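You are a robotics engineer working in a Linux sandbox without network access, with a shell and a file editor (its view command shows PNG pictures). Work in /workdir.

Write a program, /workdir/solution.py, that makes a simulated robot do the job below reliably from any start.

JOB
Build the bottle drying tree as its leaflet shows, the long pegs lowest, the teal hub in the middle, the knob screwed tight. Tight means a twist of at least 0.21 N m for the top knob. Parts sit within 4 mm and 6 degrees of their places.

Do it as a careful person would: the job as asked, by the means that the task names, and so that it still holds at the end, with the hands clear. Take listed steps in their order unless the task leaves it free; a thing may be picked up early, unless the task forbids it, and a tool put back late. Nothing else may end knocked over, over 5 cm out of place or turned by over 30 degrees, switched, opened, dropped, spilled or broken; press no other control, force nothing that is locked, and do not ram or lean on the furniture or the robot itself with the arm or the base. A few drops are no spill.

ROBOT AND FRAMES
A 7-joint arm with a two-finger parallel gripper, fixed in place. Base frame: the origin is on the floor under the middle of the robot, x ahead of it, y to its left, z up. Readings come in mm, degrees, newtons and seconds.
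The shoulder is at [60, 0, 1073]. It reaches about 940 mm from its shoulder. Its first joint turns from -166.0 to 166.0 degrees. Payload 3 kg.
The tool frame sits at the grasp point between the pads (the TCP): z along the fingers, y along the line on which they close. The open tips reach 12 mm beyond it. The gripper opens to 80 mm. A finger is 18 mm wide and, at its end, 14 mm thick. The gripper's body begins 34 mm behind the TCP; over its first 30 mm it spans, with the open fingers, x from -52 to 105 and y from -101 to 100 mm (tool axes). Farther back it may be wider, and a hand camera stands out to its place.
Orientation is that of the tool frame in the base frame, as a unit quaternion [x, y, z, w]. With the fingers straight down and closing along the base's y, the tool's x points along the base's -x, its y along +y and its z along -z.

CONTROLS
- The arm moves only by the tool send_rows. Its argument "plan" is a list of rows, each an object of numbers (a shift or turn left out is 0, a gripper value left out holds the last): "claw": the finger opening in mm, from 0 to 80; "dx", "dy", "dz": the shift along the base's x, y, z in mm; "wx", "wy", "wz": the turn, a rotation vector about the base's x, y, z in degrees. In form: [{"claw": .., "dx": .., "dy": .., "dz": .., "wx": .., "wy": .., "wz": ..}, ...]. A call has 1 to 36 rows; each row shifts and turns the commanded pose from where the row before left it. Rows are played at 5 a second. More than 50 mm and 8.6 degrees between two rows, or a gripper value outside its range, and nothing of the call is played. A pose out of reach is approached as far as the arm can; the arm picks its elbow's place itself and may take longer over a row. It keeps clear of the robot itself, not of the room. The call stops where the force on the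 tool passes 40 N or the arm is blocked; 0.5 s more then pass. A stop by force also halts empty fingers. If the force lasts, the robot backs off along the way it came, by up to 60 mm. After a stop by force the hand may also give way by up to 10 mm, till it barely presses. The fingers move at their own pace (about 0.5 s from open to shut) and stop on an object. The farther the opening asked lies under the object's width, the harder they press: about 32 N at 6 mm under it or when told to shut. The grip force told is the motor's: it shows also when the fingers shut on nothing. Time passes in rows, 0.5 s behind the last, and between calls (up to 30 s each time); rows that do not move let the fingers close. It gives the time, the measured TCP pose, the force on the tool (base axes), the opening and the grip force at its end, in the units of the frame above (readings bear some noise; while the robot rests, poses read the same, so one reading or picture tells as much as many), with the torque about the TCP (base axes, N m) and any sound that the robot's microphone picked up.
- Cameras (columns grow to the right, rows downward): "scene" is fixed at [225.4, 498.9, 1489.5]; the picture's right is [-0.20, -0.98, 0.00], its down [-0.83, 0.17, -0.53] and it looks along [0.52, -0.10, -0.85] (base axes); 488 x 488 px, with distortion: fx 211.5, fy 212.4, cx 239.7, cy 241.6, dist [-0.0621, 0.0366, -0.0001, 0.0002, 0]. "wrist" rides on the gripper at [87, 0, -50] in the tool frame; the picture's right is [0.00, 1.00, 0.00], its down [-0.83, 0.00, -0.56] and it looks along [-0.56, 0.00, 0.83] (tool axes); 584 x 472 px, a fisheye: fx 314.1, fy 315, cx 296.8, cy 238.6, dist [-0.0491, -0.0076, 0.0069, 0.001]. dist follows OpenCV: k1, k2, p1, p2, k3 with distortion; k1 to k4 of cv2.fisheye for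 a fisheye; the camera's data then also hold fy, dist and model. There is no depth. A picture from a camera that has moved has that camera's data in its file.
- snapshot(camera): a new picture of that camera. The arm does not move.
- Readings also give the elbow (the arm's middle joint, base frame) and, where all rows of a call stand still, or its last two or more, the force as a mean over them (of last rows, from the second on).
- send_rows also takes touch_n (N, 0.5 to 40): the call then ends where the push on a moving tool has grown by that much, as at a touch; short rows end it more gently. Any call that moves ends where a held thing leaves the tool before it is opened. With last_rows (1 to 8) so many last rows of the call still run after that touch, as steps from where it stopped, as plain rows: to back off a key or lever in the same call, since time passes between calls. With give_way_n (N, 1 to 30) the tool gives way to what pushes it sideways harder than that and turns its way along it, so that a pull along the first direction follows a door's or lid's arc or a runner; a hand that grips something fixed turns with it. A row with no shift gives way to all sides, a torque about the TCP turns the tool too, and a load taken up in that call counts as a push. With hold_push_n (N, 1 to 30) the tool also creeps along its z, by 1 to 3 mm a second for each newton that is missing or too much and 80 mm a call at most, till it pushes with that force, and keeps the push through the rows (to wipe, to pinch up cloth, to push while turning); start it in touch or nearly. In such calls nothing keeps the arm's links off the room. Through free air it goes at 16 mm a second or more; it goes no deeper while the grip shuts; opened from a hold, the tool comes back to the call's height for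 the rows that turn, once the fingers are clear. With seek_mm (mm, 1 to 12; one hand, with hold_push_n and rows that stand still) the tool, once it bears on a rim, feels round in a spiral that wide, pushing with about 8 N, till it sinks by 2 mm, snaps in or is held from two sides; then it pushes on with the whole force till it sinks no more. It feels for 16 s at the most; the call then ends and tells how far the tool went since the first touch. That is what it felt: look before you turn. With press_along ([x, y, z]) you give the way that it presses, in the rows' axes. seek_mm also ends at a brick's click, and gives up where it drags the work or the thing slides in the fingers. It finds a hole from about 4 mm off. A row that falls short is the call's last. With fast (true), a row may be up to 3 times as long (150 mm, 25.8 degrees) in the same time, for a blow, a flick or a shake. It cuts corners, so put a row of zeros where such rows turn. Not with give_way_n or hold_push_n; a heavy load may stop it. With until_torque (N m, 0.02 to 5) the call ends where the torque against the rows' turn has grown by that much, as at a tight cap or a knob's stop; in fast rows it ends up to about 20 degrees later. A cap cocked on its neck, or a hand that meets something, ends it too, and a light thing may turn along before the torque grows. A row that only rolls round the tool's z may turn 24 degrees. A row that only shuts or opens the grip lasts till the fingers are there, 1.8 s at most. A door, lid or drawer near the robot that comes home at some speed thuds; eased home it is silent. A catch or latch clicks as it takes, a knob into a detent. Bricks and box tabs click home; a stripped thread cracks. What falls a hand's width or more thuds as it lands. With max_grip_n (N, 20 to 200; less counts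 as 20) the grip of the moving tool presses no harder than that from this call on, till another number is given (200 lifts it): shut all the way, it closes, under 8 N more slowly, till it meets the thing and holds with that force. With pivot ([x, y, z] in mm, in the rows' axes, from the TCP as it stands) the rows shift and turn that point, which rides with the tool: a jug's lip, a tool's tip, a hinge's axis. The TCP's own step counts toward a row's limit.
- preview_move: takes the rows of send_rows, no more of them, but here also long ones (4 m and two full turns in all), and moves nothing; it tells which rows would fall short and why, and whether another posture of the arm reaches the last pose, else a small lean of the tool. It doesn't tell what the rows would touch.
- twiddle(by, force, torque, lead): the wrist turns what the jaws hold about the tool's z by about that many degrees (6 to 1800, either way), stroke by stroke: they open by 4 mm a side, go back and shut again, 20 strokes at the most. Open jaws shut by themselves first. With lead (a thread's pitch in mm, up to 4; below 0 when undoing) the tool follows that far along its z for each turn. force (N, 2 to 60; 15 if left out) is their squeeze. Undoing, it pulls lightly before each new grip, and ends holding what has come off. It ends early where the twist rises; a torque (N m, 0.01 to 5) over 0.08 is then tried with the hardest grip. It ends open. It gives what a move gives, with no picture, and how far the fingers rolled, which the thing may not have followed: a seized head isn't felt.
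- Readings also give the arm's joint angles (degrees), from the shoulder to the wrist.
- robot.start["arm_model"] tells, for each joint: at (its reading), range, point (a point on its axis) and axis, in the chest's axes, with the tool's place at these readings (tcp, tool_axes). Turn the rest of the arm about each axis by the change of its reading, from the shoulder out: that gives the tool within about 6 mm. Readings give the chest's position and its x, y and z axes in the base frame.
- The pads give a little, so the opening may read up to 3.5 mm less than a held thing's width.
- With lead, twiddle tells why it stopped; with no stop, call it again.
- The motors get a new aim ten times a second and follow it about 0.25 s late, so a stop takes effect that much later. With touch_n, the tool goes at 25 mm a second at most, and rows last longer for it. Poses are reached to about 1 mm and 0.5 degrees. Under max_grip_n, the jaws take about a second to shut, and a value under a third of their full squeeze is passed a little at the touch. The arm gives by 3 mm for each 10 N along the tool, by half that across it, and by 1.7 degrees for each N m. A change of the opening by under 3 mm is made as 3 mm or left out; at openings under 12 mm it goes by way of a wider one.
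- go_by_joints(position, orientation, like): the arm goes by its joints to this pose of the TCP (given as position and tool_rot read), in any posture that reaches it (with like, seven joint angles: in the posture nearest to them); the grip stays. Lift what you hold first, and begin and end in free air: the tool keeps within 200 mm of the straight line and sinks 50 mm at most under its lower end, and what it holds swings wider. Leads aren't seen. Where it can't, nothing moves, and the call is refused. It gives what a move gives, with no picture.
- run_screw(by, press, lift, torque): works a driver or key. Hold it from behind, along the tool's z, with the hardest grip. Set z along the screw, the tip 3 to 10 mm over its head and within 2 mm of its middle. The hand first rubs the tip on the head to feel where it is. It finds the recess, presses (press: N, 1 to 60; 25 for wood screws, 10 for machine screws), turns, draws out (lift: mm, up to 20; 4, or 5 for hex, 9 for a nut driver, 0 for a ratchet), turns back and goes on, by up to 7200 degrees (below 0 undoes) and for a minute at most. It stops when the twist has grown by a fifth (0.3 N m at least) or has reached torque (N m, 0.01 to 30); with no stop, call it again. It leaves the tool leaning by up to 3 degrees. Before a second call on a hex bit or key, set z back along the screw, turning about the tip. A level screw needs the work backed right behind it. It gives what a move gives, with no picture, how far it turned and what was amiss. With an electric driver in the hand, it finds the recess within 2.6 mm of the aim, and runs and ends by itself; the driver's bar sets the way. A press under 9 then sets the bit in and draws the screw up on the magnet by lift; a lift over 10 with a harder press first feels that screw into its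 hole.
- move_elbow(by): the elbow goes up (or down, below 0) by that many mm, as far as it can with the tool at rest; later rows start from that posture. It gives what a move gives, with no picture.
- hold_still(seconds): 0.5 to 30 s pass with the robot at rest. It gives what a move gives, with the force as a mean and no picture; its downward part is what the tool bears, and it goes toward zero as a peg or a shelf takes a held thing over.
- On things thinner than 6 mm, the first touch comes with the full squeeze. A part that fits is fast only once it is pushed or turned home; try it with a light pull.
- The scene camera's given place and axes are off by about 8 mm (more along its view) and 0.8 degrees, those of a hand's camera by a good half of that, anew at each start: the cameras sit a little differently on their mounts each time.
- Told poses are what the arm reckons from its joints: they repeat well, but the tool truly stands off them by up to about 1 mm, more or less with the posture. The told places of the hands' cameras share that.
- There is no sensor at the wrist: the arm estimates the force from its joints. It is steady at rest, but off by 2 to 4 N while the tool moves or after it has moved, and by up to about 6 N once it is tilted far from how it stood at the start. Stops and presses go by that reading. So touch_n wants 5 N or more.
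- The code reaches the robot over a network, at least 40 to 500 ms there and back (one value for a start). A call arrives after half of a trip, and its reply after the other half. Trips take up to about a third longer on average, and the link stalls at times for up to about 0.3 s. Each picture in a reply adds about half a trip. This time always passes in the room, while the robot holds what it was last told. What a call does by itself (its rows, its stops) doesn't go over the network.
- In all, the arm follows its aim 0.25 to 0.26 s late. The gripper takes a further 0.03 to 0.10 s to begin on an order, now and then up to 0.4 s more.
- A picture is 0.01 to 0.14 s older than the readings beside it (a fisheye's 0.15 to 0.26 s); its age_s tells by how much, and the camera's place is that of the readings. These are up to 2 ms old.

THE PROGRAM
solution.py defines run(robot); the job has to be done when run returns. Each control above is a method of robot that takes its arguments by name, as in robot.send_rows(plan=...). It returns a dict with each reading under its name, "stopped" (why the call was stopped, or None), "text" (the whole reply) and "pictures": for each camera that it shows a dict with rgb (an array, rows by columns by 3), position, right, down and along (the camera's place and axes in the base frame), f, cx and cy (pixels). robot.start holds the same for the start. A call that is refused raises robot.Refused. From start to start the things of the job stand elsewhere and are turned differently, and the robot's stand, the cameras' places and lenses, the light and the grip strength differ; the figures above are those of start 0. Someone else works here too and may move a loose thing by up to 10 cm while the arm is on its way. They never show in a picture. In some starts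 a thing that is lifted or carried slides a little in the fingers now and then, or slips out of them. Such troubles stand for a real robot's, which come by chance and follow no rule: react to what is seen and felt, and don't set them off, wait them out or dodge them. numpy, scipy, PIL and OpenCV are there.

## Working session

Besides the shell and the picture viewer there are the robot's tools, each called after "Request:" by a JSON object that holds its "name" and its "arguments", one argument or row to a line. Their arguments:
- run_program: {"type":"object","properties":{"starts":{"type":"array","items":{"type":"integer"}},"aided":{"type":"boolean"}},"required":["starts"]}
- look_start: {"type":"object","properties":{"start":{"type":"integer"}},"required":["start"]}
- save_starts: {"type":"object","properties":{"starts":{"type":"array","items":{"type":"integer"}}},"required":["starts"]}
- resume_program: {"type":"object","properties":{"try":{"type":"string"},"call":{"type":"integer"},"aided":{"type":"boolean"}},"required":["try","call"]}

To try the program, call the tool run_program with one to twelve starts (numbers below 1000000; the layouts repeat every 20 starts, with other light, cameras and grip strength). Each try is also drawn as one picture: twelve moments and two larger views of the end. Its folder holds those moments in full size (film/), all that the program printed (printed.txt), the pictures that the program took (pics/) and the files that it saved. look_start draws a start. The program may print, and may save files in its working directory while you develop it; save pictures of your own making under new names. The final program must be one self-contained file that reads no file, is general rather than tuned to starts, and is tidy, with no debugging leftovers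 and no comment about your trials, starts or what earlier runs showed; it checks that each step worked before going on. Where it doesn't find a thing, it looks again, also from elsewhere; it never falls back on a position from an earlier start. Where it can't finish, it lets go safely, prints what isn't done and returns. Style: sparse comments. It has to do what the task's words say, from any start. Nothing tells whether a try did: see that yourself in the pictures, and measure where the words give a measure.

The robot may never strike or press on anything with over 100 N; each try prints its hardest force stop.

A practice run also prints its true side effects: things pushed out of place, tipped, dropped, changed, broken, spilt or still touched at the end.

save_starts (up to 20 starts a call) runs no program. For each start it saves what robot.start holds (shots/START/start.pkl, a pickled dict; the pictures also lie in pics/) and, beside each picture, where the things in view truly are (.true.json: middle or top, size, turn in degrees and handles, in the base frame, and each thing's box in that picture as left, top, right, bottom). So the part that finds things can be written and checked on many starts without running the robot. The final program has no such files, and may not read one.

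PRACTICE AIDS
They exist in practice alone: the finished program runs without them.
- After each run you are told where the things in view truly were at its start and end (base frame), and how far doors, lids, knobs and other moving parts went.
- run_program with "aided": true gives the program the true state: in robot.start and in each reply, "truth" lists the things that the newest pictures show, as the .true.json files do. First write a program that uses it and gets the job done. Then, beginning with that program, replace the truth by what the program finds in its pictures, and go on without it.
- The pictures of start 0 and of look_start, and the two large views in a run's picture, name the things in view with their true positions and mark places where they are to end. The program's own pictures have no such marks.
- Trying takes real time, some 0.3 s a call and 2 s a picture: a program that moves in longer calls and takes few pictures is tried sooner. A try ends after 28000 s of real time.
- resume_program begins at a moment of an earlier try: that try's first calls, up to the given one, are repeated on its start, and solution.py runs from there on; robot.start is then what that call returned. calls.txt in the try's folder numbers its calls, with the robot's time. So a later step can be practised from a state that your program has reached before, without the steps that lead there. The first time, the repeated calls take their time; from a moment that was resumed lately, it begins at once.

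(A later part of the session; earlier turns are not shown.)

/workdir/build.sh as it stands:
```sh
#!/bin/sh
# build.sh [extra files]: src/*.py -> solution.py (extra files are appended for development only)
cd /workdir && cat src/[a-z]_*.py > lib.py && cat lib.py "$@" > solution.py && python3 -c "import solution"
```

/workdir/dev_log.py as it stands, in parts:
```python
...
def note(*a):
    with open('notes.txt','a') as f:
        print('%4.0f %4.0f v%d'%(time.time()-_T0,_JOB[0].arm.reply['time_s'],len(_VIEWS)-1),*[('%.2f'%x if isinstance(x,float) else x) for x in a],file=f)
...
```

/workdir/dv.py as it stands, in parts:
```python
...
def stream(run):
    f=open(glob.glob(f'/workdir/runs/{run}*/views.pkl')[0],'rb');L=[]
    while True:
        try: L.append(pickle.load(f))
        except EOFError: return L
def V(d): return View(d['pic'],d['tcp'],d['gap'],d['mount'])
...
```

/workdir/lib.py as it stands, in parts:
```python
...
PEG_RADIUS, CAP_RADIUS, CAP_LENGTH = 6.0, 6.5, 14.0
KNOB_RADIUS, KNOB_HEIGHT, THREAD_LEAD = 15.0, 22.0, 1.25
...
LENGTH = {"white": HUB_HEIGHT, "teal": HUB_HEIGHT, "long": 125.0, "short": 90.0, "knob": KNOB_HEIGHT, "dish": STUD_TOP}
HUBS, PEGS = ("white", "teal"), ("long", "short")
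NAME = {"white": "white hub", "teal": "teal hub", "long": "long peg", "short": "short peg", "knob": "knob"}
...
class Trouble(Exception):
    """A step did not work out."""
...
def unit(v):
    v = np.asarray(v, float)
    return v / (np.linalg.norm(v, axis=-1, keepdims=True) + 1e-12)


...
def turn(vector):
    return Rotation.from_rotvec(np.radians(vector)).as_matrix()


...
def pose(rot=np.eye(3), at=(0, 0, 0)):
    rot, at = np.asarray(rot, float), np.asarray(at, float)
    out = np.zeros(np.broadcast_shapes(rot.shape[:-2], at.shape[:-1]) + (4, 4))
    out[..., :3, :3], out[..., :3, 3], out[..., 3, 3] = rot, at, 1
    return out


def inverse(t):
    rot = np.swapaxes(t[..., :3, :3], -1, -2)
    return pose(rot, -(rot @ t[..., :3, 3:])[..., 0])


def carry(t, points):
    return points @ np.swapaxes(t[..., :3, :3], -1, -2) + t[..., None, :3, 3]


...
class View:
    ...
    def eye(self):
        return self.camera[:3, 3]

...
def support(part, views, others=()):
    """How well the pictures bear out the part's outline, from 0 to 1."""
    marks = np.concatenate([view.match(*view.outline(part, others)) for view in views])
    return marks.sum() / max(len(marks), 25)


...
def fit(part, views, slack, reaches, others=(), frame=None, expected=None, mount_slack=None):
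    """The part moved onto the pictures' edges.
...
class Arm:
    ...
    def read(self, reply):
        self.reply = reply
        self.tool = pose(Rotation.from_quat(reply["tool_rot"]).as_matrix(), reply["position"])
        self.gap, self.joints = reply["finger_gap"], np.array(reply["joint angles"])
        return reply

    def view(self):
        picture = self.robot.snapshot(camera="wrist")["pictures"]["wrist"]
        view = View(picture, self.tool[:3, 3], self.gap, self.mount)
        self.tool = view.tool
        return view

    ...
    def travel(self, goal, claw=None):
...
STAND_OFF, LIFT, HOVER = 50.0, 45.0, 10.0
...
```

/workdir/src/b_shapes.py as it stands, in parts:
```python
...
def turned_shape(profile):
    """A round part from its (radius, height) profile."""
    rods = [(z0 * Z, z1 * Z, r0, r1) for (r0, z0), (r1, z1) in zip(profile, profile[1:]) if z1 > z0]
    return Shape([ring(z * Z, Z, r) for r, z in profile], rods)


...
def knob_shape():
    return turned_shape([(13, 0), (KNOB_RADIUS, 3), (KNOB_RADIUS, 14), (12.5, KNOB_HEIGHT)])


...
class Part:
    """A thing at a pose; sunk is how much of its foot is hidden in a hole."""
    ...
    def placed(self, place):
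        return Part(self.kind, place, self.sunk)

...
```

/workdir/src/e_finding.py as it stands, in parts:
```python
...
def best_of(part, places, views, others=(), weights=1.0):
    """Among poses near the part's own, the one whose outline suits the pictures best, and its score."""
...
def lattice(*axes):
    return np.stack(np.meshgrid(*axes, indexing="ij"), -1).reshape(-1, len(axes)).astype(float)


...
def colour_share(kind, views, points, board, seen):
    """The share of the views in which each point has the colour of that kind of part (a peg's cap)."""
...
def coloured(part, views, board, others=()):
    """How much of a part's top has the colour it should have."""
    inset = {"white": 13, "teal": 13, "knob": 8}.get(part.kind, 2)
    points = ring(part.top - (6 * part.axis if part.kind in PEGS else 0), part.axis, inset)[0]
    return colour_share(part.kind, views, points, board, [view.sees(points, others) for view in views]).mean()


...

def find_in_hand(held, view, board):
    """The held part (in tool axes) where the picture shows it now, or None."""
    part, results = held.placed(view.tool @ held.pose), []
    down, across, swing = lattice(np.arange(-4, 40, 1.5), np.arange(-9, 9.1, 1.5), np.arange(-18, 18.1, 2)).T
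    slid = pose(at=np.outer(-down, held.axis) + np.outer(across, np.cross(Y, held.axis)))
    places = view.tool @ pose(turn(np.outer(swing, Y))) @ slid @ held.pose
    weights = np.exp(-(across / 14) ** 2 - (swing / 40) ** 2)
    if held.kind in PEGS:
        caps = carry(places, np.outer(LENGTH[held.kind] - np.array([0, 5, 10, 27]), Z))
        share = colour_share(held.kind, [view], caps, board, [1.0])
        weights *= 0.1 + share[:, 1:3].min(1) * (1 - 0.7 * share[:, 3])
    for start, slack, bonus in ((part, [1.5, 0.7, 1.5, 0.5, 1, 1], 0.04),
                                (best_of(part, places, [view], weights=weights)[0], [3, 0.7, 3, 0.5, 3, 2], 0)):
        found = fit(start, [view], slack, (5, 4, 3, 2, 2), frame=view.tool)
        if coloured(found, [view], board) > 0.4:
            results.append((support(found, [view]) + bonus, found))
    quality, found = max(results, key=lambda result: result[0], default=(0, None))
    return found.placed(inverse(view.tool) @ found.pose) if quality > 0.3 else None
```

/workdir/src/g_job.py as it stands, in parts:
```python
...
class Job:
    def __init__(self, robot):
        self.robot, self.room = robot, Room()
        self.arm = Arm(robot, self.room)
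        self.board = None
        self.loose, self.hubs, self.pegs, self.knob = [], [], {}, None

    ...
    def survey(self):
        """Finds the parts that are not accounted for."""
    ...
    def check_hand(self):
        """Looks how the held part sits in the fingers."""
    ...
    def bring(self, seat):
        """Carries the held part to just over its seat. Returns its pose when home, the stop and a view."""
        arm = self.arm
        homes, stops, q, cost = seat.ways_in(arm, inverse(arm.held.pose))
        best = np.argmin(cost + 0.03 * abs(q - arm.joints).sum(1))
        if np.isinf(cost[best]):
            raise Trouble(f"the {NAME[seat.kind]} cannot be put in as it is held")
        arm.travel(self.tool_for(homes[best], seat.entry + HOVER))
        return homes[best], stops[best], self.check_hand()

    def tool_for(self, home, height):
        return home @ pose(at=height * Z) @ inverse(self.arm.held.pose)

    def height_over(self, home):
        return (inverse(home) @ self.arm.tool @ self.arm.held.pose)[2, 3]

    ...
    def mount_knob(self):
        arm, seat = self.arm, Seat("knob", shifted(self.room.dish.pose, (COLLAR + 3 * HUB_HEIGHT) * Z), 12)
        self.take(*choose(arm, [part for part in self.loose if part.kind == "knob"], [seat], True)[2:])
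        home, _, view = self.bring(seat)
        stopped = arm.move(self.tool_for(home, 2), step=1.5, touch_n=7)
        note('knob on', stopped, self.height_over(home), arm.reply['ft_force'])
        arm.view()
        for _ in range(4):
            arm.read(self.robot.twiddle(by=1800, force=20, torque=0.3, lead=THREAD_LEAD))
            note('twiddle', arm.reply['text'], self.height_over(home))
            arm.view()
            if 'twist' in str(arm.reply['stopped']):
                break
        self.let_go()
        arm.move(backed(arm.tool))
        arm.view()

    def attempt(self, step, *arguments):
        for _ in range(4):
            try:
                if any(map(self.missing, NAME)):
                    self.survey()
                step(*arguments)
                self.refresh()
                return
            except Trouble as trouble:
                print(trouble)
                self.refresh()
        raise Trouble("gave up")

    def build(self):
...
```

```bash
cd /workdir && python3 - <<'E'
import re
p='src/b_shapes.py';s=open(p).read()
s=s.replace("turned_shape([(13, 0), (KNOB_RADIUS, 3), (KNOB_RADIUS, 14), (12.5, KNOB_HEIGHT)])","turned_shape([(KNOB_RADIUS, 2.5), (KNOB_RADIUS + 0.8, 13.5), (12.8, KNOB_HEIGHT - 2)])")
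open(p,'w').write(s)
p='src/e_finding.py';s=open(p).read()
a=s.index('def find_in_hand')
s=s[:a]+'''def cap_score(kind, places, view, board):
    """For each pose of a peg: near 1 where the cap's colour begins at its neck."""
    neck = LENGTH[kind] - CAP_LENGTH
    toward = unit(carry(inverse(places), view.eye[None])[..., 0, :] * [1, 1, 0])[..., None, :]
    points = np.outer(neck + np.array([2, 4, 6, -2.5, -5, -8]), Z) + PEG_RADIUS * toward
    share = colour_share(kind, [view], carry(places, points), board, [1.0])
    return share[..., :3].mean(-1) - share[..., 3:].mean(-1)


def find_in_hand(held, view, board):
    """The held part (in tool axes) where the picture shows it now, or None."""
    part, results = held.placed(view.tool @ held.pose), []
    down, across, swing = lattice(np.arange(-6, 40, 1.5), np.arange(-9, 9.1, 1.5), np.arange(-18, 18.1, 2)).T
    slid = pose(at=np.outer(-down, held.axis) + np.outer(across, np.cross(Y, held.axis)))
    places = view.tool @ pose(turn(np.outer(swing, Y))) @ slid @ held.pose
    weights = np.exp(-(across / 14) ** 2 - (swing / 40) ** 2)
    if held.kind in PEGS:
        weights *= 0.5 + np.maximum(cap_score(held.kind, places, view, board), 0)
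    for start, slack, bonus in ((part, [0.7, 0.5, 0.7, 0.4, 0.4, 0.4], 0.1),
                                (best_of(part, places, [view], weights=weights)[0], [3, 0.7, 3, 0.5, 3, 2], 0)):
        found = fit(start, [view], slack, (4, 3, 2, 2), frame=view.tool)
        colour = cap_score(held.kind, found.pose, view, board) if held.kind in PEGS else coloured(found, [view], board)
        results.append((support(found, [view]) + 0.2 * colour + bonus, found))
    quality, found = max(results, key=lambda result: result[0])
    return found.placed(inverse(view.tool) @ found.pose) if quality > 0.45 else None
'''
open(p,'w').write(s)
E
./build.sh dev_log.py; cat > t13.py <<'E'
from dv import *
L=stream(sys.argv[1])
for i,d in enumerate(L):
    if not d['held'] or i>72: continue
    v=V(d);h=Part(*d['held']);t=time.time();f=find_in_hand(h,v,d['board']);p=h.placed(v.tool@h.pose)
    c=lambda q: cap_score(q.kind,q.pose,v,d['board']) if q.kind in PEGS else coloured(q,[v],d['board'])
    g=f and f.placed(v.tool@f.pose)
    print(i,h.kind,'%.2f %.2f'%(support(p,[v]),c(p)),'NONE' if f is None else ('%.2f %.2f'%(support(g,[v]),c(g)),(f.at-h.at).round(1),(f.top-h.top).round(1)),'%.1fs'%(time.time()-t))
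E
python3 t13.py 014
```

```text
11 white 0.72 1.00 ('0.88 1.00', array([0.2, 0.5, 0.2]), array([0. , 0.6, 0.2])) 0.6s
12 white 0.78 1.00 ('0.78 1.00', array([ 0. ,  0. , -0.1]), array([ 0.1, -0. , -0.1])) 0.4s
15 long 0.80 0.95 ('0.78 1.00', array([ 0. ,  0.2, -0.1]), array([ 0.4, -0. ,  0.2])) 0.2s
16 long 0.65 0.69 ('0.65 0.69', array([ 0.1, -0. , -0.1]), array([ 0.1,  0. , -0.1])) 0.2s
19 long 0.69 1.00 ('0.75 1.00', array([0.3, 0.2, 0.2]), array([ 0.3, -0.6,  0.2])) 0.2s
20 long 0.69 1.00 ('0.73 0.95', array([-0.2, -0.4,  0. ]), array([0. , 0.1, 0.1])) 0.2s
23 long 0.58 1.00 ('0.62 1.00', array([0.3, 0. , 0.3]), array([0.2, 0.5, 0.3])) 0.2s
24 long 0.66 1.00 ('0.71 1.00', array([ 1. ,  0.6, -0.1]), array([ 0.3, -0. , -0.2])) 0.2s
27 long 0.71 1.00 ('0.70 1.00', array([-0. , -0.1,  0.1]), array([0. , 0.1, 0.1])) 0.3s
28 long 0.57 1.00 ('0.56 1.00', array([ 0. ,  0.2, -0. ]), array([ 0., -0., -0.])) 0.2s
31 teal 0.81 1.00 ('0.83 1.00', array([0.1, 0.4, 0. ]), array([0.1, 0.4, 0. ])) 0.4s
32 teal 0.85 1.00 ('0.85 1.00', array([-0.1,  0. ,  0.1]), array([-0.1, -0. ,  0.1])) 0.4s
35 short 0.37 0.73 ('0.67 0.76', array([ 0.8,  0.3, -0.7]), array([ 0.6,  0.9, -0.5])) 0.2s
36 short 0.62 1.00 ('0.61 1.00', array([ 0.3, -0. , -0.1]), array([ 0.2,  0. , -0. ])) 0.2s
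39 short 0.58 0.55 ('0.68 0.54', array([ 1.1,  0.3, -0.6]), array([ 0.8, -0.1, -0.4])) 0.2s
40 short 0.51 1.00 ('0.63 1.00', array([ 1.2,  0.4, -0.7]), array([ 0.8, -0.3, -0.4])) 0.2s
43 short 0.43 1.00 ('0.59 1.00', array([ 0.5,  0.1, -0. ]), array([0.3, 0.9, 0. ])) 0.2s
44 short 0.69 0.25 ('0.69 0.24', array([ 0.3, -0. , -0.2]), array([ 0.1, -0. , -0.1])) 0.2s
47 short 0.65 1.00 ('0.70 1.00', array([-0.1, -0.1, -0.4]), array([-0.1,  0. , -0.4])) 0.2s
48 short 0.68 1.00 ('0.68 1.00', array([-0.1, -0.2, -0. ]), array([-0.1,  0. , -0. ])) 0.2s
51 white 0.84 1.00 ('0.85 1.00', array([ 0.3, -0. ,  0.1]), array([ 0.2, -0.1,  0.1])) 0.5s
52 white 0.81 1.00 ('0.81 1.00', array([ 0., -0., -0.]), array([-0. , -0.1, -0. ])) 0.4s
55 short 0.79 0.96 ('0.79 0.67', array([ 0.1, -0.1, -0.2]), array([ 0.4, -0. ,  0.1])) 0.2s
56 short 0.68 0.67 ('0.68 0.71', array([ 0.1, -0.2, -0.2]), array([ 0.1,  0.1, -0.1])) 0.2s
59 short 0.76 1.00 ('0.82 1.00', array([ 0.1, -0. , -0.4]), array([ 0.1, -0.1, -0.4])) 0.2s
60 short 0.70 1.00 ('0.71 1.00', array([-0. , -0.3, -0.1]), array([ 0.1,  0.1, -0. ])) 0.2s
63 short 0.54 1.00 ('0.69 1.00', array([-0.4,  0.2, -0.3]), array([-0.3,  0.6, -0.3])) 0.2s
64 short 0.67 1.00 ('0.67 1.00', array([-0.,  0.,  0.]), array([-0. , -0.1,  0. ])) 0.2s
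67 short 0.68 1.00 ('0.70 1.00', array([-0.1,  0.4, -0.3]), array([-0.1,  0.2, -0.3])) 0.2s
68 short 0.63 1.00 ('0.64 1.00', array([-0.1, -0.2,  0. ]), array([-0.2,  0. ,  0. ])) 0.2s
71 knob 0.30 0.70 ('0.51 0.69', array([-0.2,  0.2, -0.7]), array([-0.1,  0.2, -0.7])) 0.2s
72 knob 0.29 0.18 ('0.52 0.13', array([ 0.5, -0. , -1.4]), array([ 0.5, -0. , -1.4])) 0.2s
```

```bash
cd /workdir && python3 - <<'E'
p='src/g_job.py';s=open(p).read()
s=s.replace('''        arm.travel(self.tool_for(homes[best], seat.entry + HOVER))
        return homes[best], stops[best], self.check_hand()
''','''        stopped = arm.travel(self.tool_for(homes[best], seat.entry + HOVER))
        view = self.check_hand()
        if stopped:
            raise SystemExit("stopped on the way")
        return homes[best], stops[best], view
''')
s=s.replace('''        for _ in range(4):
            try:
                if any(map(self.missing, NAME)):
                    self.survey()
''','''        for _ in range(2):
            try:
                if sum(map(self.missing, NAME)) > self.lost:
                    self.survey()
                    self.lost = sum(map(self.missing, NAME))
                    note('lost', self.lost)
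''')
s=s.replace('''        raise Trouble("gave up")
''','''        if step != self.mount_peg:
            raise Trouble("gave up")
''')
s=s.replace("self.board = None\n","self.board, self.lost = None, 0\n")
s=s.replace("                print(trouble)\n","                note('TROUBLE', str(trouble))\n")
s=s.replace("note('twiddle', arm.reply['text'], self.height_over(home))","note('twiddle', arm.reply['fingers rolled'], self.height_over(home))")
open(p,'w').write(s)
E
./build.sh dev_log.py
```

```text
(no output)
```

Request:
{"name": "run_program", "arguments": {
  "starts": [41,42,43,44,45,46,47,48,49,50,51,52],
  "aided": true
}}

```text
start 41: the program ran to its end; ended at 502 s after 224 calls; force stops 0; side effects: none; picture: runs/015_start41/film.png
truly, at the start (base frame, mm): long peg middle [152.0, 746.0, 824.0], turned -45.0 degrees; long peg middle [184.0, 714.0, 824.0], turned -45.0 degrees; long peg middle [184.0, 778.0, 824.0], turned -45.0 degrees; long peg middle [215.0, 746.0, 824.0], turned -45.0 degrees; peg hub middle [311.0, 714.0, 788.0], turned -45.0 degrees; short peg middle [513.0, 315.0, 807.0], turned -45.0 degrees; short peg middle [544.0, 283.0, 807.0], turned -45.0 degrees; short peg middle [544.0, 347.0, 807.0], turned -45.0 degrees; short peg middle [576.0, 315.0, 807.0], turned -45.0 degrees; peg hub middle [446.0, 349.0, 788.0], turned -60.0 degrees; short peg middle [576.0, 379.0, 807.0], turned -45.0 degrees; short peg middle [608.0, 347.0, 807.0], turned -45.0 degrees; short peg middle [608.0, 410.0, 807.0], turned -45.0 degrees; short peg middle [640.0, 379.0, 807.0], turned -45.0 degrees; peg hub middle [208.0, 598.0, 788.0], turned -45.0 degrees; top knob middle [544.0, 515.0, 773.0], turned 165.0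 degrees
truly, at the end (base frame, mm): long peg middle [465.0, 622.0, 845.0], turned -36.0 degrees; long peg middle [375.0, 532.0, 845.0], turned -77.0 degrees; long peg middle [465.0, 532.0, 845.0], turned -126.0 degrees; long peg middle [376.0, 622.0, 845.0], turned -37.0 degrees; peg hub middle [420.0, 577.0, 914.0], turned -42.0 degrees; short peg middle [385.0, 538.0, 935.0], turned -51.0 degrees; short peg middle [459.0, 541.0, 935.0], turned -44.0 degrees; short peg middle [456.0, 616.0, 935.0], turned 88.0 degrees; short peg middle [381.0, 612.0, 935.0], turned 97.0 degrees; peg hub middle [421.0, 577.0, 862.0], turned -45.0 degrees; short peg middle [473.0, 577.0, 883.0], turned 46.0 degrees; short peg middle [368.0, 576.0, 883.0], turned 40.0 degrees; short peg middle [421.0, 629.0, 883.0], turned 104.0 degrees; short peg middle [421.0, 524.0, 883.0], turned -76.0 degrees; peg hub middle [420.0, 577.0, 810.0], turned -45.0 degrees; top knob middle [544.0, 515.0, 773.0], turned 165.0 degrees
Not done: gave up

start 42: the program ran to its end; ended at 579 s after 227 calls; force stops 0; side effects: none; picture: runs/015_start42/film.png
truly, at the start (base frame, mm): long peg middle [152.0, 675.0, 824.0], turned -45.0 degrees; long peg middle [184.0, 643.0, 824.0], turned -45.0 degrees; long peg middle [184.0, 707.0, 824.0], turned -45.0 degrees; long peg middle [216.0, 675.0, 824.0], turned -45.0 degrees; peg hub middle [311.0, 643.0, 788.0], turned -45.0 degrees; short peg middle [513.0, 244.0, 807.0], turned -45.0 degrees; short peg middle [544.0, 212.0, 807.0], turned -45.0 degrees; short peg middle [544.0, 276.0, 807.0], turned -45.0 degrees; short peg middle [576.0, 244.0, 807.0], turned -45.0 degrees; peg hub middle [322.0, 359.0,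 788.0], turned -140.0 degrees; short peg middle [576.0, 308.0, 807.0], turned -45.0 degrees; short peg middle [608.0, 276.0, 807.0], turned -45.0 degrees; short peg middle [608.0, 339.0, 807.0], turned -45.0 degrees; short peg middle [640.0, 308.0, 807.0], turned -45.0 degrees; peg hub middle [209.0, 527.0, 788.0], turned -45.0 degrees; top knob middle [528.0, 441.0, 773.0], turned 37.0 degrees
truly, at the end (base frame, mm): long peg middle [377.0, 552.0, 845.0], turned -64.0 degrees; long peg middle [375.0, 462.0, 845.0], turned 84.0 degrees; long peg middle [464.0, 460.0, 845.0], turned -111.0 degrees; long peg middle [467.0, 549.0, 845.0], turned -151.0 degrees; peg hub middle [421.0, 506.0, 914.0], turned -44.0 degrees; short peg middle [384.0, 468.0, 935.0], turned -53.0 degrees; short peg middle [458.0, 469.0, 935.0], turned -64.0 degrees; short peg middle [458.0, 544.0, 935.0], turned 60.0 degrees; short peg middle [383.0, 543.0, 935.0], turned 18.0 degrees; peg hub middle [421.0, 506.0, 862.0], turned -136.0 degrees; short peg middle [368.0, 507.0, 883.0], turned 39.0 degrees; short peg middle [473.0, 505.0, 883.0], turned -93.0 degrees; short peg middle [422.0, 559.0, 883.0], turned 75.0 degrees; short peg middle [420.0, 453.0, 883.0], turned -105.0 degrees; peg hub middle [421.0, 506.0, 810.0], turned -46.0 degrees; top knob middle [528.0, 441.0, 773.0], turned 37.0 degrees
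Not done: gave up

start 43: the program ran to its end; ended at 715 s after 245 calls; force stops 0; side effects: none; picture: runs/015_start43/film.png
truly, at the start (base frame, mm): long peg middle [187.0, 569.0, 824.0], turned -45.0 degrees; long peg middle [219.0, 537.0, 824.0], turned -45.0 degrees; long peg middle [219.0, 601.0, 824.0], turned -45.0 degrees; long peg middle [251.0, 569.0, 824.0], turned -45.0 degrees; peg hub middle [346.0, 537.0, 788.0], turned -45.0 degrees; short peg middle [548.0, 138.0, 807.0], turned -45.0 degrees; short peg middle [580.0, 106.0, 807.0], turned -45.0 degrees; short peg middle [580.0, 170.0, 807.0], turned -45.0 degrees; short peg middle [612.0, 138.0, 807.0], turned -45.0 degrees; peg hub middle [306.0, 333.0, 788.0], turned -138.0 degrees; short peg middle [612.0, 202.0, 807.0], turned -45.0 degrees; short peg middle [643.0, 170.0, 807.0], turned -45.0 degrees; short peg middle [643.0, 233.0, 807.0], turned -45.0 degrees; short peg middle [675.0, 202.0, 807.0], turned -45.0 degrees; peg hub middle [244.0, 421.0, 788.0], turned -45.0 degrees; top knob middle [576.0, 293.0, 773.0], turned -45.0 degrees
truly, at the end (base frame, mm): long peg middle [409.0, 356.0, 845.0], turned -77.0 degrees; long peg middle [415.0, 446.0, 845.0], turned -35.0 degrees; long peg middle [525.0, 466.0, 821.0], turned -31.0 degrees; long peg middle [498.0, 350.0, 845.0], turned -130.0 degrees; peg hub middle [456.0, 398.0, 810.0], turned -49.0 degrees; short peg middle [493.0, 360.0, 935.0], turned -61.0 degrees; short peg middle [420.0, 436.0, 935.0], turned 35.0 degrees; short peg middle [418.0, 362.0, 935.0], turned -37.0 degrees; short peg middle [495.0, 435.0, 935.0], turned 106.0 degrees; peg hub middle [456.0, 398.0, 862.0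], turned -138.0 degrees; short peg middle [459.0, 451.0, 883.0], turned -5.0 degrees; short peg middle [509.0, 396.0, 883.0], turned 59.0 degrees; short peg middle [454.0, 346.0, 883.0], turned -107.0 degrees; short peg middle [403.0, 401.0, 883.0], turned 59.0 degrees; peg hub middle [457.0, 398.0, 914.0], turned -46.0 degrees; top knob middle [457.0, 398.0, 951.0], turned -63.0 degrees

start 44: the program ran to its end; ended at 746 s after 274 calls; force stops 0; side effects: none; picture: runs/015_start44/film.png
truly, at the start (base frame, mm): long peg middle [222.0, 605.0, 824.0], turned -45.0 degrees; long peg middle [254.0, 573.0, 824.0], turned -45.0 degrees; long peg middle [254.0, 636.0, 824.0], turned -45.0 degrees; long peg middle [286.0, 605.0, 824.0], turned -45.0 degrees; peg hub middle [382.0, 573.0, 788.0], turned -45.0 degrees; short peg middle [583.0, 173.0, 807.0], turned -45.0 degrees; short peg middle [615.0, 142.0, 807.0], turned -45.0 degrees; short peg middle [615.0, 205.0, 807.0], turned -45.0 degrees; short peg middle [647.0, 173.0, 807.0], turned -45.0 degrees; peg hub middle [577.0, 84.0, 788.0], turned -133.0 degrees; short peg middle [647.0, 237.0, 807.0], turned -45.0 degrees; short peg middle [679.0, 205.0, 807.0], turned -45.0 degrees; short peg middle [679.0, 269.0, 807.0], turned -45.0 degrees; short peg middle [711.0, 237.0, 807.0], turned -45.0 degrees; peg hub middle [279.0, 456.0, 788.0], turned -45.0 degrees; top knob middle [648.0, 362.0, 773.0], turned 63.0 degrees
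truly, at the end (base frame, mm): long peg middle [446.0, 391.0, 845.0], turned -77.0 degrees; long peg middle [447.0, 480.0, 845.0], turned -32.0 degrees; long peg middle [557.0, 506.0, 821.0], turned -27.0 degrees; long peg middle [536.0, 389.0, 845.0], turned -108.0 degrees; peg hub middle [492.0, 435.0, 810.0], turned -46.0 degrees; short peg middle [529.0, 472.0, 935.0], turned 48.0 degrees; short peg middle [455.0, 472.0, 935.0], turned 17.0 degrees; short peg middle [454.0, 398.0, 935.0], turned -53.0 degrees; short peg middle [492.0, 383.0, 883.0], turned -91.0 degrees; peg hub middle [492.0, 435.0, 862.0], turned -44.0 degrees; short peg middle [544.0, 436.0, 883.0], turned 52.0 degrees; short peg middle [491.0, 488.0, 883.0], turned 153.0 degrees; short peg middle [439.0, 434.0, 883.0], turned 5.0 degrees; short peg middle [666.0, 300.0, 768.0], turned -103.0 degrees; peg hub middle [492.0, 435.0, 914.0], turned -45.0 degrees; top knob middle [492.0, 435.0, 951.0], turned 39.0 degrees

start 45: the program ran to its end; ended at 747 s after 251 calls; force stops 0; side effects: none; picture: runs/015_start45/film.png
truly, at the start (base frame, mm): long peg middle [81.0, 675.0, 824.0], turned -45.0 degrees; long peg middle [113.0, 644.0, 824.0], turned -45.0 degrees; long peg middle [113.0, 707.0, 824.0], turned -45.0 degrees; long peg middle [145.0, 675.0, 824.0], turned -45.0 degrees; peg hub middle [240.0, 644.0, 788.0], turned -45.0 degrees; short peg middle [442.0, 244.0, 807.0], turned -45.0 degrees; short peg middle [474.0, 212.0, 807.0], turned -45.0 degrees; short peg middle [474.0, 276.0, 807.0], turned -45.0 degrees; short peg middle [505.0, 244.0, 807.0], turned -45.0 degrees; peg hub middle [278.0, 345.0, 788.0], turned -130.0 degrees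; short peg middle [505.0, 308.0, 807.0], turned -45.0 degrees; short peg middle [537.0, 276.0, 807.0], turned -45.0 degrees; short peg middle [537.0, 340.0, 807.0], turned -45.0 degrees; short peg middle [569.0, 308.0, 807.0], turned -45.0 degrees; peg hub middle [138.0, 527.0, 788.0], turned -45.0 degrees; top knob middle [470.0, 400.0, 773.0], turned -45.0 degrees
truly, at the end (base frame, mm): long peg middle [306.0, 459.0, 845.0], turned -72.0 degrees; long peg middle [418.0, 574.0, 821.0], turned -37.0 degrees; long peg middle [396.0, 461.0, 845.0], turned -125.0 degrees; long peg middle [304.0, 549.0, 845.0], turned -41.0 degrees; peg hub middle [350.0, 506.0, 914.0], turned -46.0 degrees; short peg middle [312.0, 469.0, 935.0], turned -55.0 degrees; short peg middle [386.0, 467.0, 935.0], turned -61.0 degrees; short peg middle [388.0, 542.0, 935.0], turned 84.0 degrees; short peg middle [314.0, 544.0, 935.0], turned 16.0 degrees; peg hub middle [350.0, 506.0, 862.0], turned -135.0 degrees; short peg middle [403.0, 505.0, 883.0], turned 5.0 degrees; short peg middle [298.0, 506.0, 883.0], turned 52.0 degrees; short peg middle [351.0, 558.0, 883.0], turned 104.0 degrees; short peg middle [350.0, 453.0, 883.0], turned -88.0 degrees; peg hub middle [350.0, 505.0, 810.0], turned -44.0 degrees; top knob middle [350.0, 506.0, 951.0], turned 158.0 degrees

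start 46: the program ran to its end; ended at 546 s after 227 calls; force stops 0; side effects: none; picture: runs/015_start46/film.png
truly, at the start (base frame, mm): long peg middle [187.0, 781.0, 824.0], turned -45.0 degrees; long peg middle [219.0, 750.0, 824.0], turned -45.0 degrees; long peg middle [219.0, 813.0, 824.0], turned -45.0 degrees; long peg middle [251.0, 781.0, 824.0], turned -45.0 degrees; peg hub middle [346.0, 750.0, 788.0], turned -45.0 degrees; short peg middle [548.0, 350.0, 807.0], turned -45.0 degrees; short peg middle [580.0, 318.0, 807.0], turned -45.0 degrees; short peg middle [580.0, 382.0, 807.0], turned -45.0 degrees; short peg middle [612.0, 350.0, 807.0], turned -45.0 degrees; peg hub middle [483.0, 291.0, 788.0], turned -133.0 degrees; short peg middle [612.0, 414.0, 807.0], turned -45.0 degrees; short peg middle [643.0, 382.0, 807.0], turned -45.0 degrees; short peg middle [643.0, 445.0, 807.0], turned -45.0 degrees; short peg middle [675.0, 414.0, 807.0], turned -45.0 degrees; peg hub middle [244.0, 633.0, 788.0], turned -45.0 degrees; top knob middle [606.0, 547.0, 773.0], turned 48.0 degrees
truly, at the end (base frame, mm): long peg middle [411.0, 566.0, 845.0], turned -149.0 degrees; long peg middle [501.0, 656.0, 845.0], turned -92.0 degrees; long peg middle [411.0, 656.0, 845.0], turned -24.0 degrees; long peg middle [501.0, 567.0, 845.0], turned -82.0 degrees; peg hub middle [456.0, 612.0, 914.0], turned -45.0 degrees; short peg middle [419.0, 575.0, 935.0], turned -54.0 degrees; short peg middle [458.0, 664.0, 883.0], turned -78.0 degrees; short peg middle [494.0, 649.0, 935.0], turned 107.0 degrees; short peg middle [493.0, 575.0, 935.0], turned -47.0 degrees; peg hub middle [456.0, 612.0, 862.0], turned 42.0 degrees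; short peg middle [404.0, 614.0, 883.0], turned 0.0 degrees; short peg middle [419.0, 649.0, 935.0], turned 95.0 degrees; short peg middle [508.0, 609.0, 883.0], turned 90.0 degrees; short peg middle [454.0, 559.0, 883.0], turned -52.0 degrees; peg hub middle [456.0, 611.0, 810.0], turned -45.0 degrees; top knob middle [606.0, 547.0, 773.0], turned 48.0 degrees
Not done: gave up

start 47: the program ran to its end; ended at 655 s after 249 calls; force stops 0; side effects: none; picture: runs/015_start47/film.png
truly, at the start (base frame, mm): long peg middle [81.0, 605.0, 824.0], turned -45.0 degrees; long peg middle [113.0, 573.0, 824.0], turned -45.0 degrees; long peg middle [113.0, 636.0, 824.0], turned -45.0 degrees; long peg middle [145.0, 605.0, 824.0], turned -45.0 degrees; peg hub middle [261.0, 585.0, 788.0], turned 58.0 degrees; short peg middle [442.0, 173.0, 807.0], turned -45.0 degrees; short peg middle [474.0, 142.0, 807.0], turned -45.0 degrees; short peg middle [474.0, 205.0, 807.0], turned -45.0 degrees; short peg middle [506.0, 173.0, 807.0], turned -45.0 degrees; peg hub middle [287.0, 231.0, 788.0], turned 54.0 degrees; short peg middle [505.0, 237.0, 807.0], turned -45.0 degrees; short peg middle [537.0, 205.0, 807.0], turned -45.0 degrees; short peg middle [537.0, 269.0, 807.0], turned -45.0 degrees; short peg middle [569.0, 237.0, 807.0], turned -45.0 degrees; peg hub middle [138.0, 456.0, 788.0], turned -45.0 degrees; top knob middle [470.0, 329.0, 773.0], turned -45.0 degrees
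truly, at the end (base frame, mm): long peg middle [305.0, 390.0, 845.0], turned -127.0 degrees; long peg middle [420.0, 501.0, 821.0], turned -46.0 degrees; long peg middle [395.0, 390.0, 845.0], turned -124.0 degrees; long peg middle [305.0, 480.0, 845.0], turned -27.0 degrees; peg hub middle [350.0, 435.0, 914.0], turned 47.0 degrees; short peg middle [388.0, 399.0, 935.0], turned -58.0 degrees; short peg middle [312.0, 471.0, 935.0], turned -3.0 degrees; short peg middle [314.0, 396.0, 935.0], turned -52.0 degrees; short peg middle [386.0, 473.0, 935.0], turned 128.0 degrees; peg hub middle [349.0, 435.0, 862.0], turned 46.0 degrees; short peg middle [297.0, 434.0, 883.0], turned 8.0 degrees; short peg middle [402.0, 436.0, 883.0], turned -39.0 degrees; short peg middle [350.0, 383.0, 883.0], turned -94.0 degrees; short peg middle [349.0, 488.0, 883.0], turned 35.0 degrees; peg hub middle [350.0, 435.0, 810.0], turned -45.0 degrees; top knob middle [349.0, 469.0, 894.0], turned -122.0 degrees

start 48: the program ran to its end; ended at 196 s after 88 calls; force stops 0; side effects: none; picture: runs/015_start48/film.png
truly, at the start (base frame, mm): long peg middle [258.0, 640.0, 824.0], turned -45.0 degrees; long peg middle [290.0, 608.0, 824.0], turned -45.0 degrees; long peg middle [290.0, 672.0, 824.0], turned -45.0 degrees; long peg middle [322.0, 640.0, 824.0], turned -45.0 degrees; peg hub middle [444.0, 624.0, 788.0], turned -59.0 degrees; short peg middle [619.0, 209.0, 807.0], turned -45.0 degrees; short peg middle [651.0, 177.0, 807.0], turned -45.0 degrees; short peg middle [651.0, 240.0, 807.0], turned -45.0 degrees; short peg middle [682.0, 209.0, 807.0], turned -45.0 degrees; peg hub middle [618.0, 341.0, 788.0], turned -86.0 degrees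; short peg middle [682.0, 272.0, 807.0], turned -45.0 degrees; short peg middle [714.0, 240.0, 807.0], turned -45.0 degrees; short peg middle [714.0, 304.0, 807.0], turned -45.0 degrees; short peg middle [746.0, 272.0, 807.0], turned -45.0 degrees; peg hub middle [315.0, 491.0, 788.0], turned -45.0 degrees; top knob middle [676.0, 397.0, 773.0], turned 126.0 degrees
truly, at the end (base frame, mm): long peg middle [572.0, 515.0, 845.0], turned -36.0 degrees; long peg middle [482.0, 515.0, 845.0], turned -64.0 degrees; long peg middle [482.0, 425.0, 845.0], turned -73.0 degrees; long peg middle [572.0, 425.0, 845.0], turned -108.0 degrees; peg hub middle [527.0, 470.0, 810.0], turned -45.0 degrees; short peg middle [619.0, 209.0, 807.0], turned -45.0 degrees; short peg middle [651.0, 177.0, 807.0], turned -45.0 degrees; short peg middle [651.0, 240.0, 807.0], turned -45.0 degrees; short peg middle [682.0, 209.0, 807.0], turned -45.0 degrees; peg hub middle [618.0, 341.0, 788.0], turned -86.0 degrees; short peg middle [682.0, 272.0, 807.0], turned -45.0 degrees; short peg middle [714.0, 240.0, 807.0], turned -45.0 degrees; short peg middle [714.0, 304.0, 807.0], turned -45.0 degrees; short peg middle [746.0, 272.0, 807.0], turned -45.0 degrees; peg hub middle [315.0, 491.0, 788.0], turned -45.0 degrees; drip dish middle [527.0, 470.0, 857.0], turned -45.0 degrees
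Not done: gave up

start 49: the program ran to its end; ended at 755 s after 247 calls; force stops 0; side effects: none; picture: runs/015_start49/film.png
truly, at the start (base frame, mm): long peg middle [152.0, 605.0, 824.0], turned -45.0 degrees; long peg middle [184.0, 573.0, 824.0], turned -45.0 degrees; long peg middle [184.0, 636.0, 824.0], turned -45.0 degrees; long peg middle [215.0, 605.0, 824.0], turned -45.0 degrees; peg hub middle [311.0, 573.0, 788.0], turned -45.0 degrees; short peg middle [513.0, 173.0, 807.0], turned -45.0 degrees; short peg middle [544.0, 142.0, 807.0], turned -45.0 degrees; short peg middle [544.0, 205.0, 807.0], turned -45.0 degrees; short peg middle [576.0, 173.0, 807.0], turned -45.0 degrees; peg hub middle [459.0, 236.0, 788.0], turned -115.0 degrees; short peg middle [576.0, 237.0, 807.0], turned -45.0 degrees; short peg middle [608.0, 205.0, 807.0], turned -45.0 degrees; short peg middle [608.0, 269.0, 807.0], turned -45.0 degrees; short peg middle [640.0, 237.0, 807.0], turned -45.0 degrees; peg hub middle [208.0, 456.0, 788.0], turned -45.0 degrees; top knob middle [541.0, 329.0, 773.0], turned -45.0 degrees
truly, at the end (base frame, mm): long peg middle [376.0, 390.0, 845.0], turned -131.0 degrees; long peg middle [376.0, 479.0, 845.0], turned -31.0 degrees; long peg middle [486.0, 506.0, 821.0], turned -26.0 degrees; long peg middle [466.0, 390.0, 845.0], turned -126.0 degrees; peg hub middle [420.0, 435.0, 914.0], turned -45.0 degrees; short peg middle [457.0, 398.0, 935.0], turned -44.0 degrees; short peg middle [383.0, 472.0, 935.0], turned 36.0 degrees; short peg middle [383.0, 398.0, 935.0], turned -36.0 degrees; short peg middle [457.0, 472.0, 935.0], turned 126.0 degrees; peg hub middle [420.0, 435.0, 862.0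], turned -132.0 degrees; short peg middle [368.0, 432.0, 883.0], turned 4.0 degrees; short peg middle [473.0, 438.0, 883.0], turned 65.0 degrees; short peg middle [423.0, 383.0, 883.0], turned -86.0 degrees; short peg middle [418.0, 488.0, 883.0], turned 133.0 degrees; peg hub middle [421.0, 435.0, 810.0], turned -45.0 degrees; top knob middle [420.0, 435.0, 951.0], turned -71.0 degrees

start 50: the program ran to its end; ended at 527 s after 223 calls; force stops 0; side effects: none; picture: runs/015_start50/film.png
truly, at the start (base frame, mm): long peg middle [293.0, 605.0, 824.0], turned -45.0 degrees; long peg middle [325.0, 573.0, 824.0], turned -45.0 degrees; long peg middle [325.0, 636.0, 824.0], turned -45.0 degrees; long peg middle [357.0, 605.0, 824.0], turned -45.0 degrees; peg hub middle [453.0, 573.0, 788.0], turned -45.0 degrees; short peg middle [654.0, 173.0, 807.0], turned -45.0 degrees; short peg middle [686.0, 141.0, 807.0], turned -45.0 degrees; short peg middle [686.0, 205.0, 807.0], turned -45.0 degrees; short peg middle [718.0, 173.0, 807.0], turned -45.0 degrees; peg hub middle [463.0, 271.0, 788.0], turned -12.0 degrees; short peg middle [718.0, 237.0, 807.0], turned -45.0 degrees; short peg middle [750.0, 205.0, 807.0], turned -45.0 degrees; short peg middle [750.0, 269.0, 807.0], turned -45.0 degrees; short peg middle [781.0, 237.0, 807.0], turned -45.0 degrees; peg hub middle [350.0, 456.0, 788.0], turned -45.0 degrees; top knob middle [713.0, 345.0, 773.0], turned 10.0 degrees
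truly, at the end (base frame, mm): long peg middle [606.0, 481.0, 845.0], turned -35.0 degrees; long peg middle [517.0, 479.0, 845.0], turned -29.0 degrees; long peg middle [518.0, 389.0, 845.0], turned 164.0 degrees; long peg middle [608.0, 391.0, 845.0], turned -135.0 degrees; peg hub middle [562.0, 435.0, 810.0], turned -44.0 degrees; short peg middle [510.0, 433.0, 883.0], turned 54.0 degrees; short peg middle [561.0, 488.0, 883.0], turned -74.0 degrees; short peg middle [601.0, 471.0, 935.0], turned -56.0 degrees; short peg middle [564.0, 382.0, 883.0], turned 11.0 degrees; peg hub middle [562.0, 435.0, 862.0], turned 47.0 degrees; short peg middle [523.0, 399.0, 935.0], turned -75.0 degrees; short peg middle [598.0, 397.0, 935.0], turned -47.0 degrees; short peg middle [615.0, 436.0, 883.0], turned 61.0 degrees; short peg middle [526.0, 474.0, 935.0], turned 15.0 degrees; peg hub middle [562.0, 435.0, 914.0], turned -47.0 degrees; top knob middle [713.0, 345.0, 773.0], turned 10.0 degrees
Not done: gave up

start 51: the program ran to its end; ended at 223 s after 101 calls; force stops 0; side effects: none; picture: runs/015_start51/film.png
truly, at the start (base frame, mm): long peg middle [329.0, 640.0, 824.0], turned -45.0 degrees; long peg middle [361.0, 608.0, 824.0], turned -45.0 degrees; long peg middle [361.0, 672.0, 824.0], turned -45.0 degrees; long peg middle [392.0, 640.0, 824.0], turned -45.0 degrees; peg hub middle [488.0, 608.0, 788.0], turned -45.0 degrees; short peg middle [689.0, 209.0, 807.0], turned -45.0 degrees; short peg middle [721.0, 177.0, 807.0], turned -45.0 degrees; short peg middle [721.0, 240.0, 807.0], turned -45.0 degrees; short peg middle [753.0, 209.0, 807.0], turned -45.0 degrees; peg hub middle [684.0, 302.0, 788.0], turned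 -51.0 degrees; short peg middle [753.0, 272.0, 807.0], turned -45.0 degrees; short peg middle [785.0, 240.0, 807.0], turned -45.0 degrees; short peg middle [785.0, 304.0, 807.0], turned -45.0 degrees; short peg middle [817.0, 272.0, 807.0], turned -45.0 degrees; peg hub middle [354.0, 445.0, 788.0], turned 99.0 degrees; top knob middle [741.0, 400.0, 773.0], turned 27.0 degrees
truly, at the end (base frame, mm): long peg middle [642.0, 515.0, 845.0], turned -1.0 degrees; long peg middle [553.0, 514.0, 845.0], turned -47.0 degrees; long peg middle [553.0, 425.0, 845.0], turned -175.0 degrees; long peg middle [642.0, 425.0, 845.0], turned -134.0 degrees; peg hub middle [488.0, 608.0, 788.0], turned -45.0 degrees; short peg middle [689.0, 209.0, 807.0], turned -45.0 degrees; short peg middle [721.0, 177.0, 807.0], turned -45.0 degrees; short peg middle [721.0, 240.0, 807.0], turned -45.0 degrees; short peg middle [753.0, 209.0, 807.0], turned -45.0 degrees; peg hub middle [684.0, 362.0, 788.0], turned -47.0 degrees; short peg middle [753.0, 272.0, 807.0], turned -45.0 degrees; short peg middle [785.0, 240.0, 807.0], turned -45.0 degrees; short peg middle [785.0, 304.0, 807.0], turned -45.0 degrees; short peg middle [817.0, 272.0, 807.0], turned -45.0 degrees; peg hub middle [598.0, 470.0, 810.0], turned 45.0 degrees; top knob middle [741.0, 400.0, 773.0], turned 27.0 degrees
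Not done: gave up

start 52: the program ran to its end; ended at 579 s after 233 calls; force stops 0; side effects: none; picture: runs/015_start52/film.png
truly, at the start (base frame, mm): long peg middle [223.0, 675.0, 824.0], turned -45.0 degrees; long peg middle [255.0, 643.0, 824.0], turned -45.0 degrees; long peg middle [255.0, 707.0, 824.0], turned -45.0 degrees; long peg middle [286.0, 675.0, 824.0], turned -45.0 degrees; peg hub middle [382.0, 643.0, 788.0], turned -45.0 degrees; short peg middle [583.0, 244.0, 807.0], turned -45.0 degrees; short peg middle [615.0, 212.0, 807.0], turned -45.0 degrees; short peg middle [615.0, 276.0, 807.0], turned -45.0 degrees; short peg middle [647.0, 244.0, 807.0], turned -45.0 degrees; peg hub middle [444.0, 274.0, 788.0], turned -33.0 degrees; short peg middle [647.0, 308.0, 807.0], turned -45.0 degrees; short peg middle [679.0, 276.0, 807.0], turned -45.0 degrees; short peg middle [679.0, 339.0, 807.0], turned -45.0 degrees; short peg middle [711.0, 308.0, 807.0], turned -45.0 degrees; peg hub middle [253.0, 474.0, 788.0], turned -154.0 degrees; top knob middle [632.0, 437.0, 773.0], turned -42.0 degrees
truly, at the end (base frame, mm): long peg middle [536.0, 551.0, 845.0], turned -36.0 degrees; long peg middle [447.0, 461.0, 845.0], turned -94.0 degrees; long peg middle [537.0, 461.0, 845.0], turned -107.0 degrees; long peg middle [447.0, 550.0, 845.0], turned -26.0 degrees; peg hub middle [491.0, 506.0, 914.0], turned -43.0 degrees; short peg middle [455.0, 468.0, 935.0], turned -71.0 degrees; short peg middle [530.0, 470.0, 935.0], turned -46.0 degrees; short peg middle [528.0, 544.0, 935.0], turned 97.0 degrees; short peg middle [453.0, 542.0, 935.0], turned 38.0 degrees; peg hub middle [492.0, 506.0, 862.0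], turned -46.0 degrees; short peg middle [491.0, 453.0, 883.0], turned -89.0 degrees; short peg middle [439.0, 507.0, 883.0], turned 55.0 degrees; short peg middle [544.0, 505.0, 883.0], turned 49.0 degrees; short peg middle [493.0, 559.0, 883.0], turned 103.0 degrees; peg hub middle [492.0, 506.0, 810.0], turned -135.0 degrees; top knob middle [632.0, 437.0, 773.0], turned -42.0 degrees
Not done: gave up
```

```bash
cd /workdir; for s in 43 44 45 47 49; do echo == $s; grep -n -B6 -A3 "peg seen" runs/015_start$s/notes.txt | head -44 | sed 's/stopped in row \([0-9]*\): the force on the tool changed by as much as was asked; the commanded pose now lies on the row.s line, as far along as the tool got/TOUCH\1/' | cut -c1-150 | grep -v '!' | head -26 | tail -22 | head -$([ $s = 43 ] && echo 22 || echo 8); done
```

```text
== 43
12- 171   91 v16 peg in TOUCH18 0.10 [-0.9, -1.7, 0.5]
13: 177   92 v17 peg seen [ 0.1 -0.3  4.3] 2.56 0.34
14- 188   94 v17 plan 0 3 16.58 -42.00
15- 208  109 v19   hand long [ 0.6 -0.6 -0.5] [ 0.2 -0.4 -0.7] 0.72 12.00
16- 219  115 v20   hand long [ 0.1 -0.2 -0.2] [ 0.2  0.2 -0.1] 0.58 12.00
17- 219  115 v20 hub seen [-1.6 -1.1  0.9] [-0.6 -0.2 92.3] 0.53
19- 226  119 v20 peg in TOUCH7 25.06 [-0.7, -0.4, 0.5]
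20: 230  120 v21 peg seen [-0.2 -1.4  3.5] 1.38 0.04
21- 235  122 v21 plan 0 2 6.19 -10.00
22- 255  137 v23   hand long [ 0.1 -0.1  0. ] [-0.2 -0.1 -0. ] 0.64 12.00
23- 268  144 v24   hand long [-0.1  0.1 -0. ] [-0.  0. -0.] 0.77 12.00
24- 268  144 v24 hub seen [-1.2 -0.5  1.2] [ 0.1 -0.1 90.2] 0.66
25- 287  150 v24 peg in None -0.65 [0.7, -3.2, 6.8]
26: 294  151 v25 peg seen [-0.3  0.1  0.8] 1.67 0.81
27- 298  153 v25 plan 0 0 4.73 -10.00
28- 317  167 v27   hand long [ 0.1 -0.5 -0.1] [-0.1 -0.5 -0.1] 0.68 12.00
29- 325  170 v28   hand long [ 0.1 -0.2 -0.1] [ 0.1  0.1 -0.1] 0.65 12.00
30- 325  170 v28 hub seen [-1.5 -0.6  0.6] [-0.3 -0.3 90.4] 0.65
31- 344  177 v28 peg in None -0.38 [-3.1, 1.0, 6.3]
32: 351  178 v29 peg seen [-0.4 -1.2  1.2] 1.80 0.72
33- 379  192 v31   hand teal [-0.  -0.8  0. ] [-0.1 -0.9  0. ] 0.83 36.00
34- 386  196 v32   hand teal [-0.1  0.   0. ] [-0. -0.  0.] 0.83 36.00
== 44
12- 167   94 v16 peg in TOUCH17 0.93 [0.7, 0.5, -1.5]
13: 172   94 v17 peg seen [-0.4  0.7  5.5] 0.83 0.19
14- 180   96 v17 plan 0 3 16.06 -42.00
15- 202  112 v19   hand long [ 0.7  0.3 -0. ] [ 0.5 -0.1 -0.2] 0.73 11.80
16- 211  118 v20   hand long [-0.3 -0.  -0.5] [0.4 0.1 0.1] 0.74 11.80
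17- 211  118 v20 hub seen [-1.3 -2.   0.2] [   0.1    0.9 -176.9] 0.72
19- 219  122 v20 peg in TOUCH7 25.51 [0.0, 0.6, -1.0]
20: 222  123 v21 peg seen [ 0.3 -0.4 -8.5] 0.93 0.18
== 45
12- 194  111 v16 peg in TOUCH19 -0.82 [-0.1, 0.0, 3.7]
13: 201  112 v17 peg seen [0.2 0.4 1.1] 0.36 0.19
14- 209  114 v17 plan 0 3 16.19 -42.00
15- 232  130 v19   hand long [2.  0.7 1. ] [ 0.9 -0.1 -0. ] 0.67 11.80
16- 244  136 v20   hand long [0.4 0.3 0.2] [-0.2 -0.2 -0.3] 0.64 11.80
17- 244  136 v20 hub seen [-1.5 -2.  -0.6] [  -0.1    0.1 -176.7] 0.64
19- 253  141 v20 peg in TOUCH6 26.24 [0.7, 1.7, 2.6]
20: 258  142 v21 peg seen [0.3 2.2 9. ] 2.11 0.08
== 47
12- 192  114 v16 peg in TOUCH17 -0.55 [-1.9, -2.0, 2.6]
13: 199  115 v17 peg seen [0.1 2.  1.1] 0.54 0.19
14- 206  118 v17 plan 0 3 17.22 -42.00
15- 234  135 v19   hand long [ 0.4 -0.  -0. ] [ 0.1 -0.5 -0.2] 0.65 11.80
16- 247  142 v20   hand long [ 0.  -0.3  0. ] [-0.1  0.1 -0.1] 0.58 11.80
17- 247  142 v20 hub seen [-1.2 -2.5 -0.9] [  -0.1    0.8 -178.3] 0.54
19- 257  147 v20 peg in TOUCH6 25.98 [-1.4, -1.3, 2.5]
20: 262  148 v21 peg seen [ 0.1 -0.3  2.2] 0.48 0.07
== 49
12- 177  107 v16 peg in TOUCH18 0.03 [-0.6, -0.5, -1.0]
13: 185  108 v17 peg seen [ 0.   1.8 -1.6] 0.58 0.19
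14- 193  110 v17 plan 0 3 16.14 -42.00
15- 216  126 v19   hand long [ 0.5 -0.6 -0.2] [ 0.4  0.1 -0.2] 0.73 11.90
16- 229  134 v20   hand long [-0.2 -0.  -0.2] [0.  0.2 0. ] 0.62 11.80
17- 229  134 v20 hub seen [-1.  -1.6  0.9] [-0.3 -0.  93.9] 0.52
19- 239  139 v20 peg in TOUCH7 24.37 [-0.8, 1.5, 0.0]
20: 245  140 v21 peg seen [-0.8 -1.   5.4] 0.64 0.12
```

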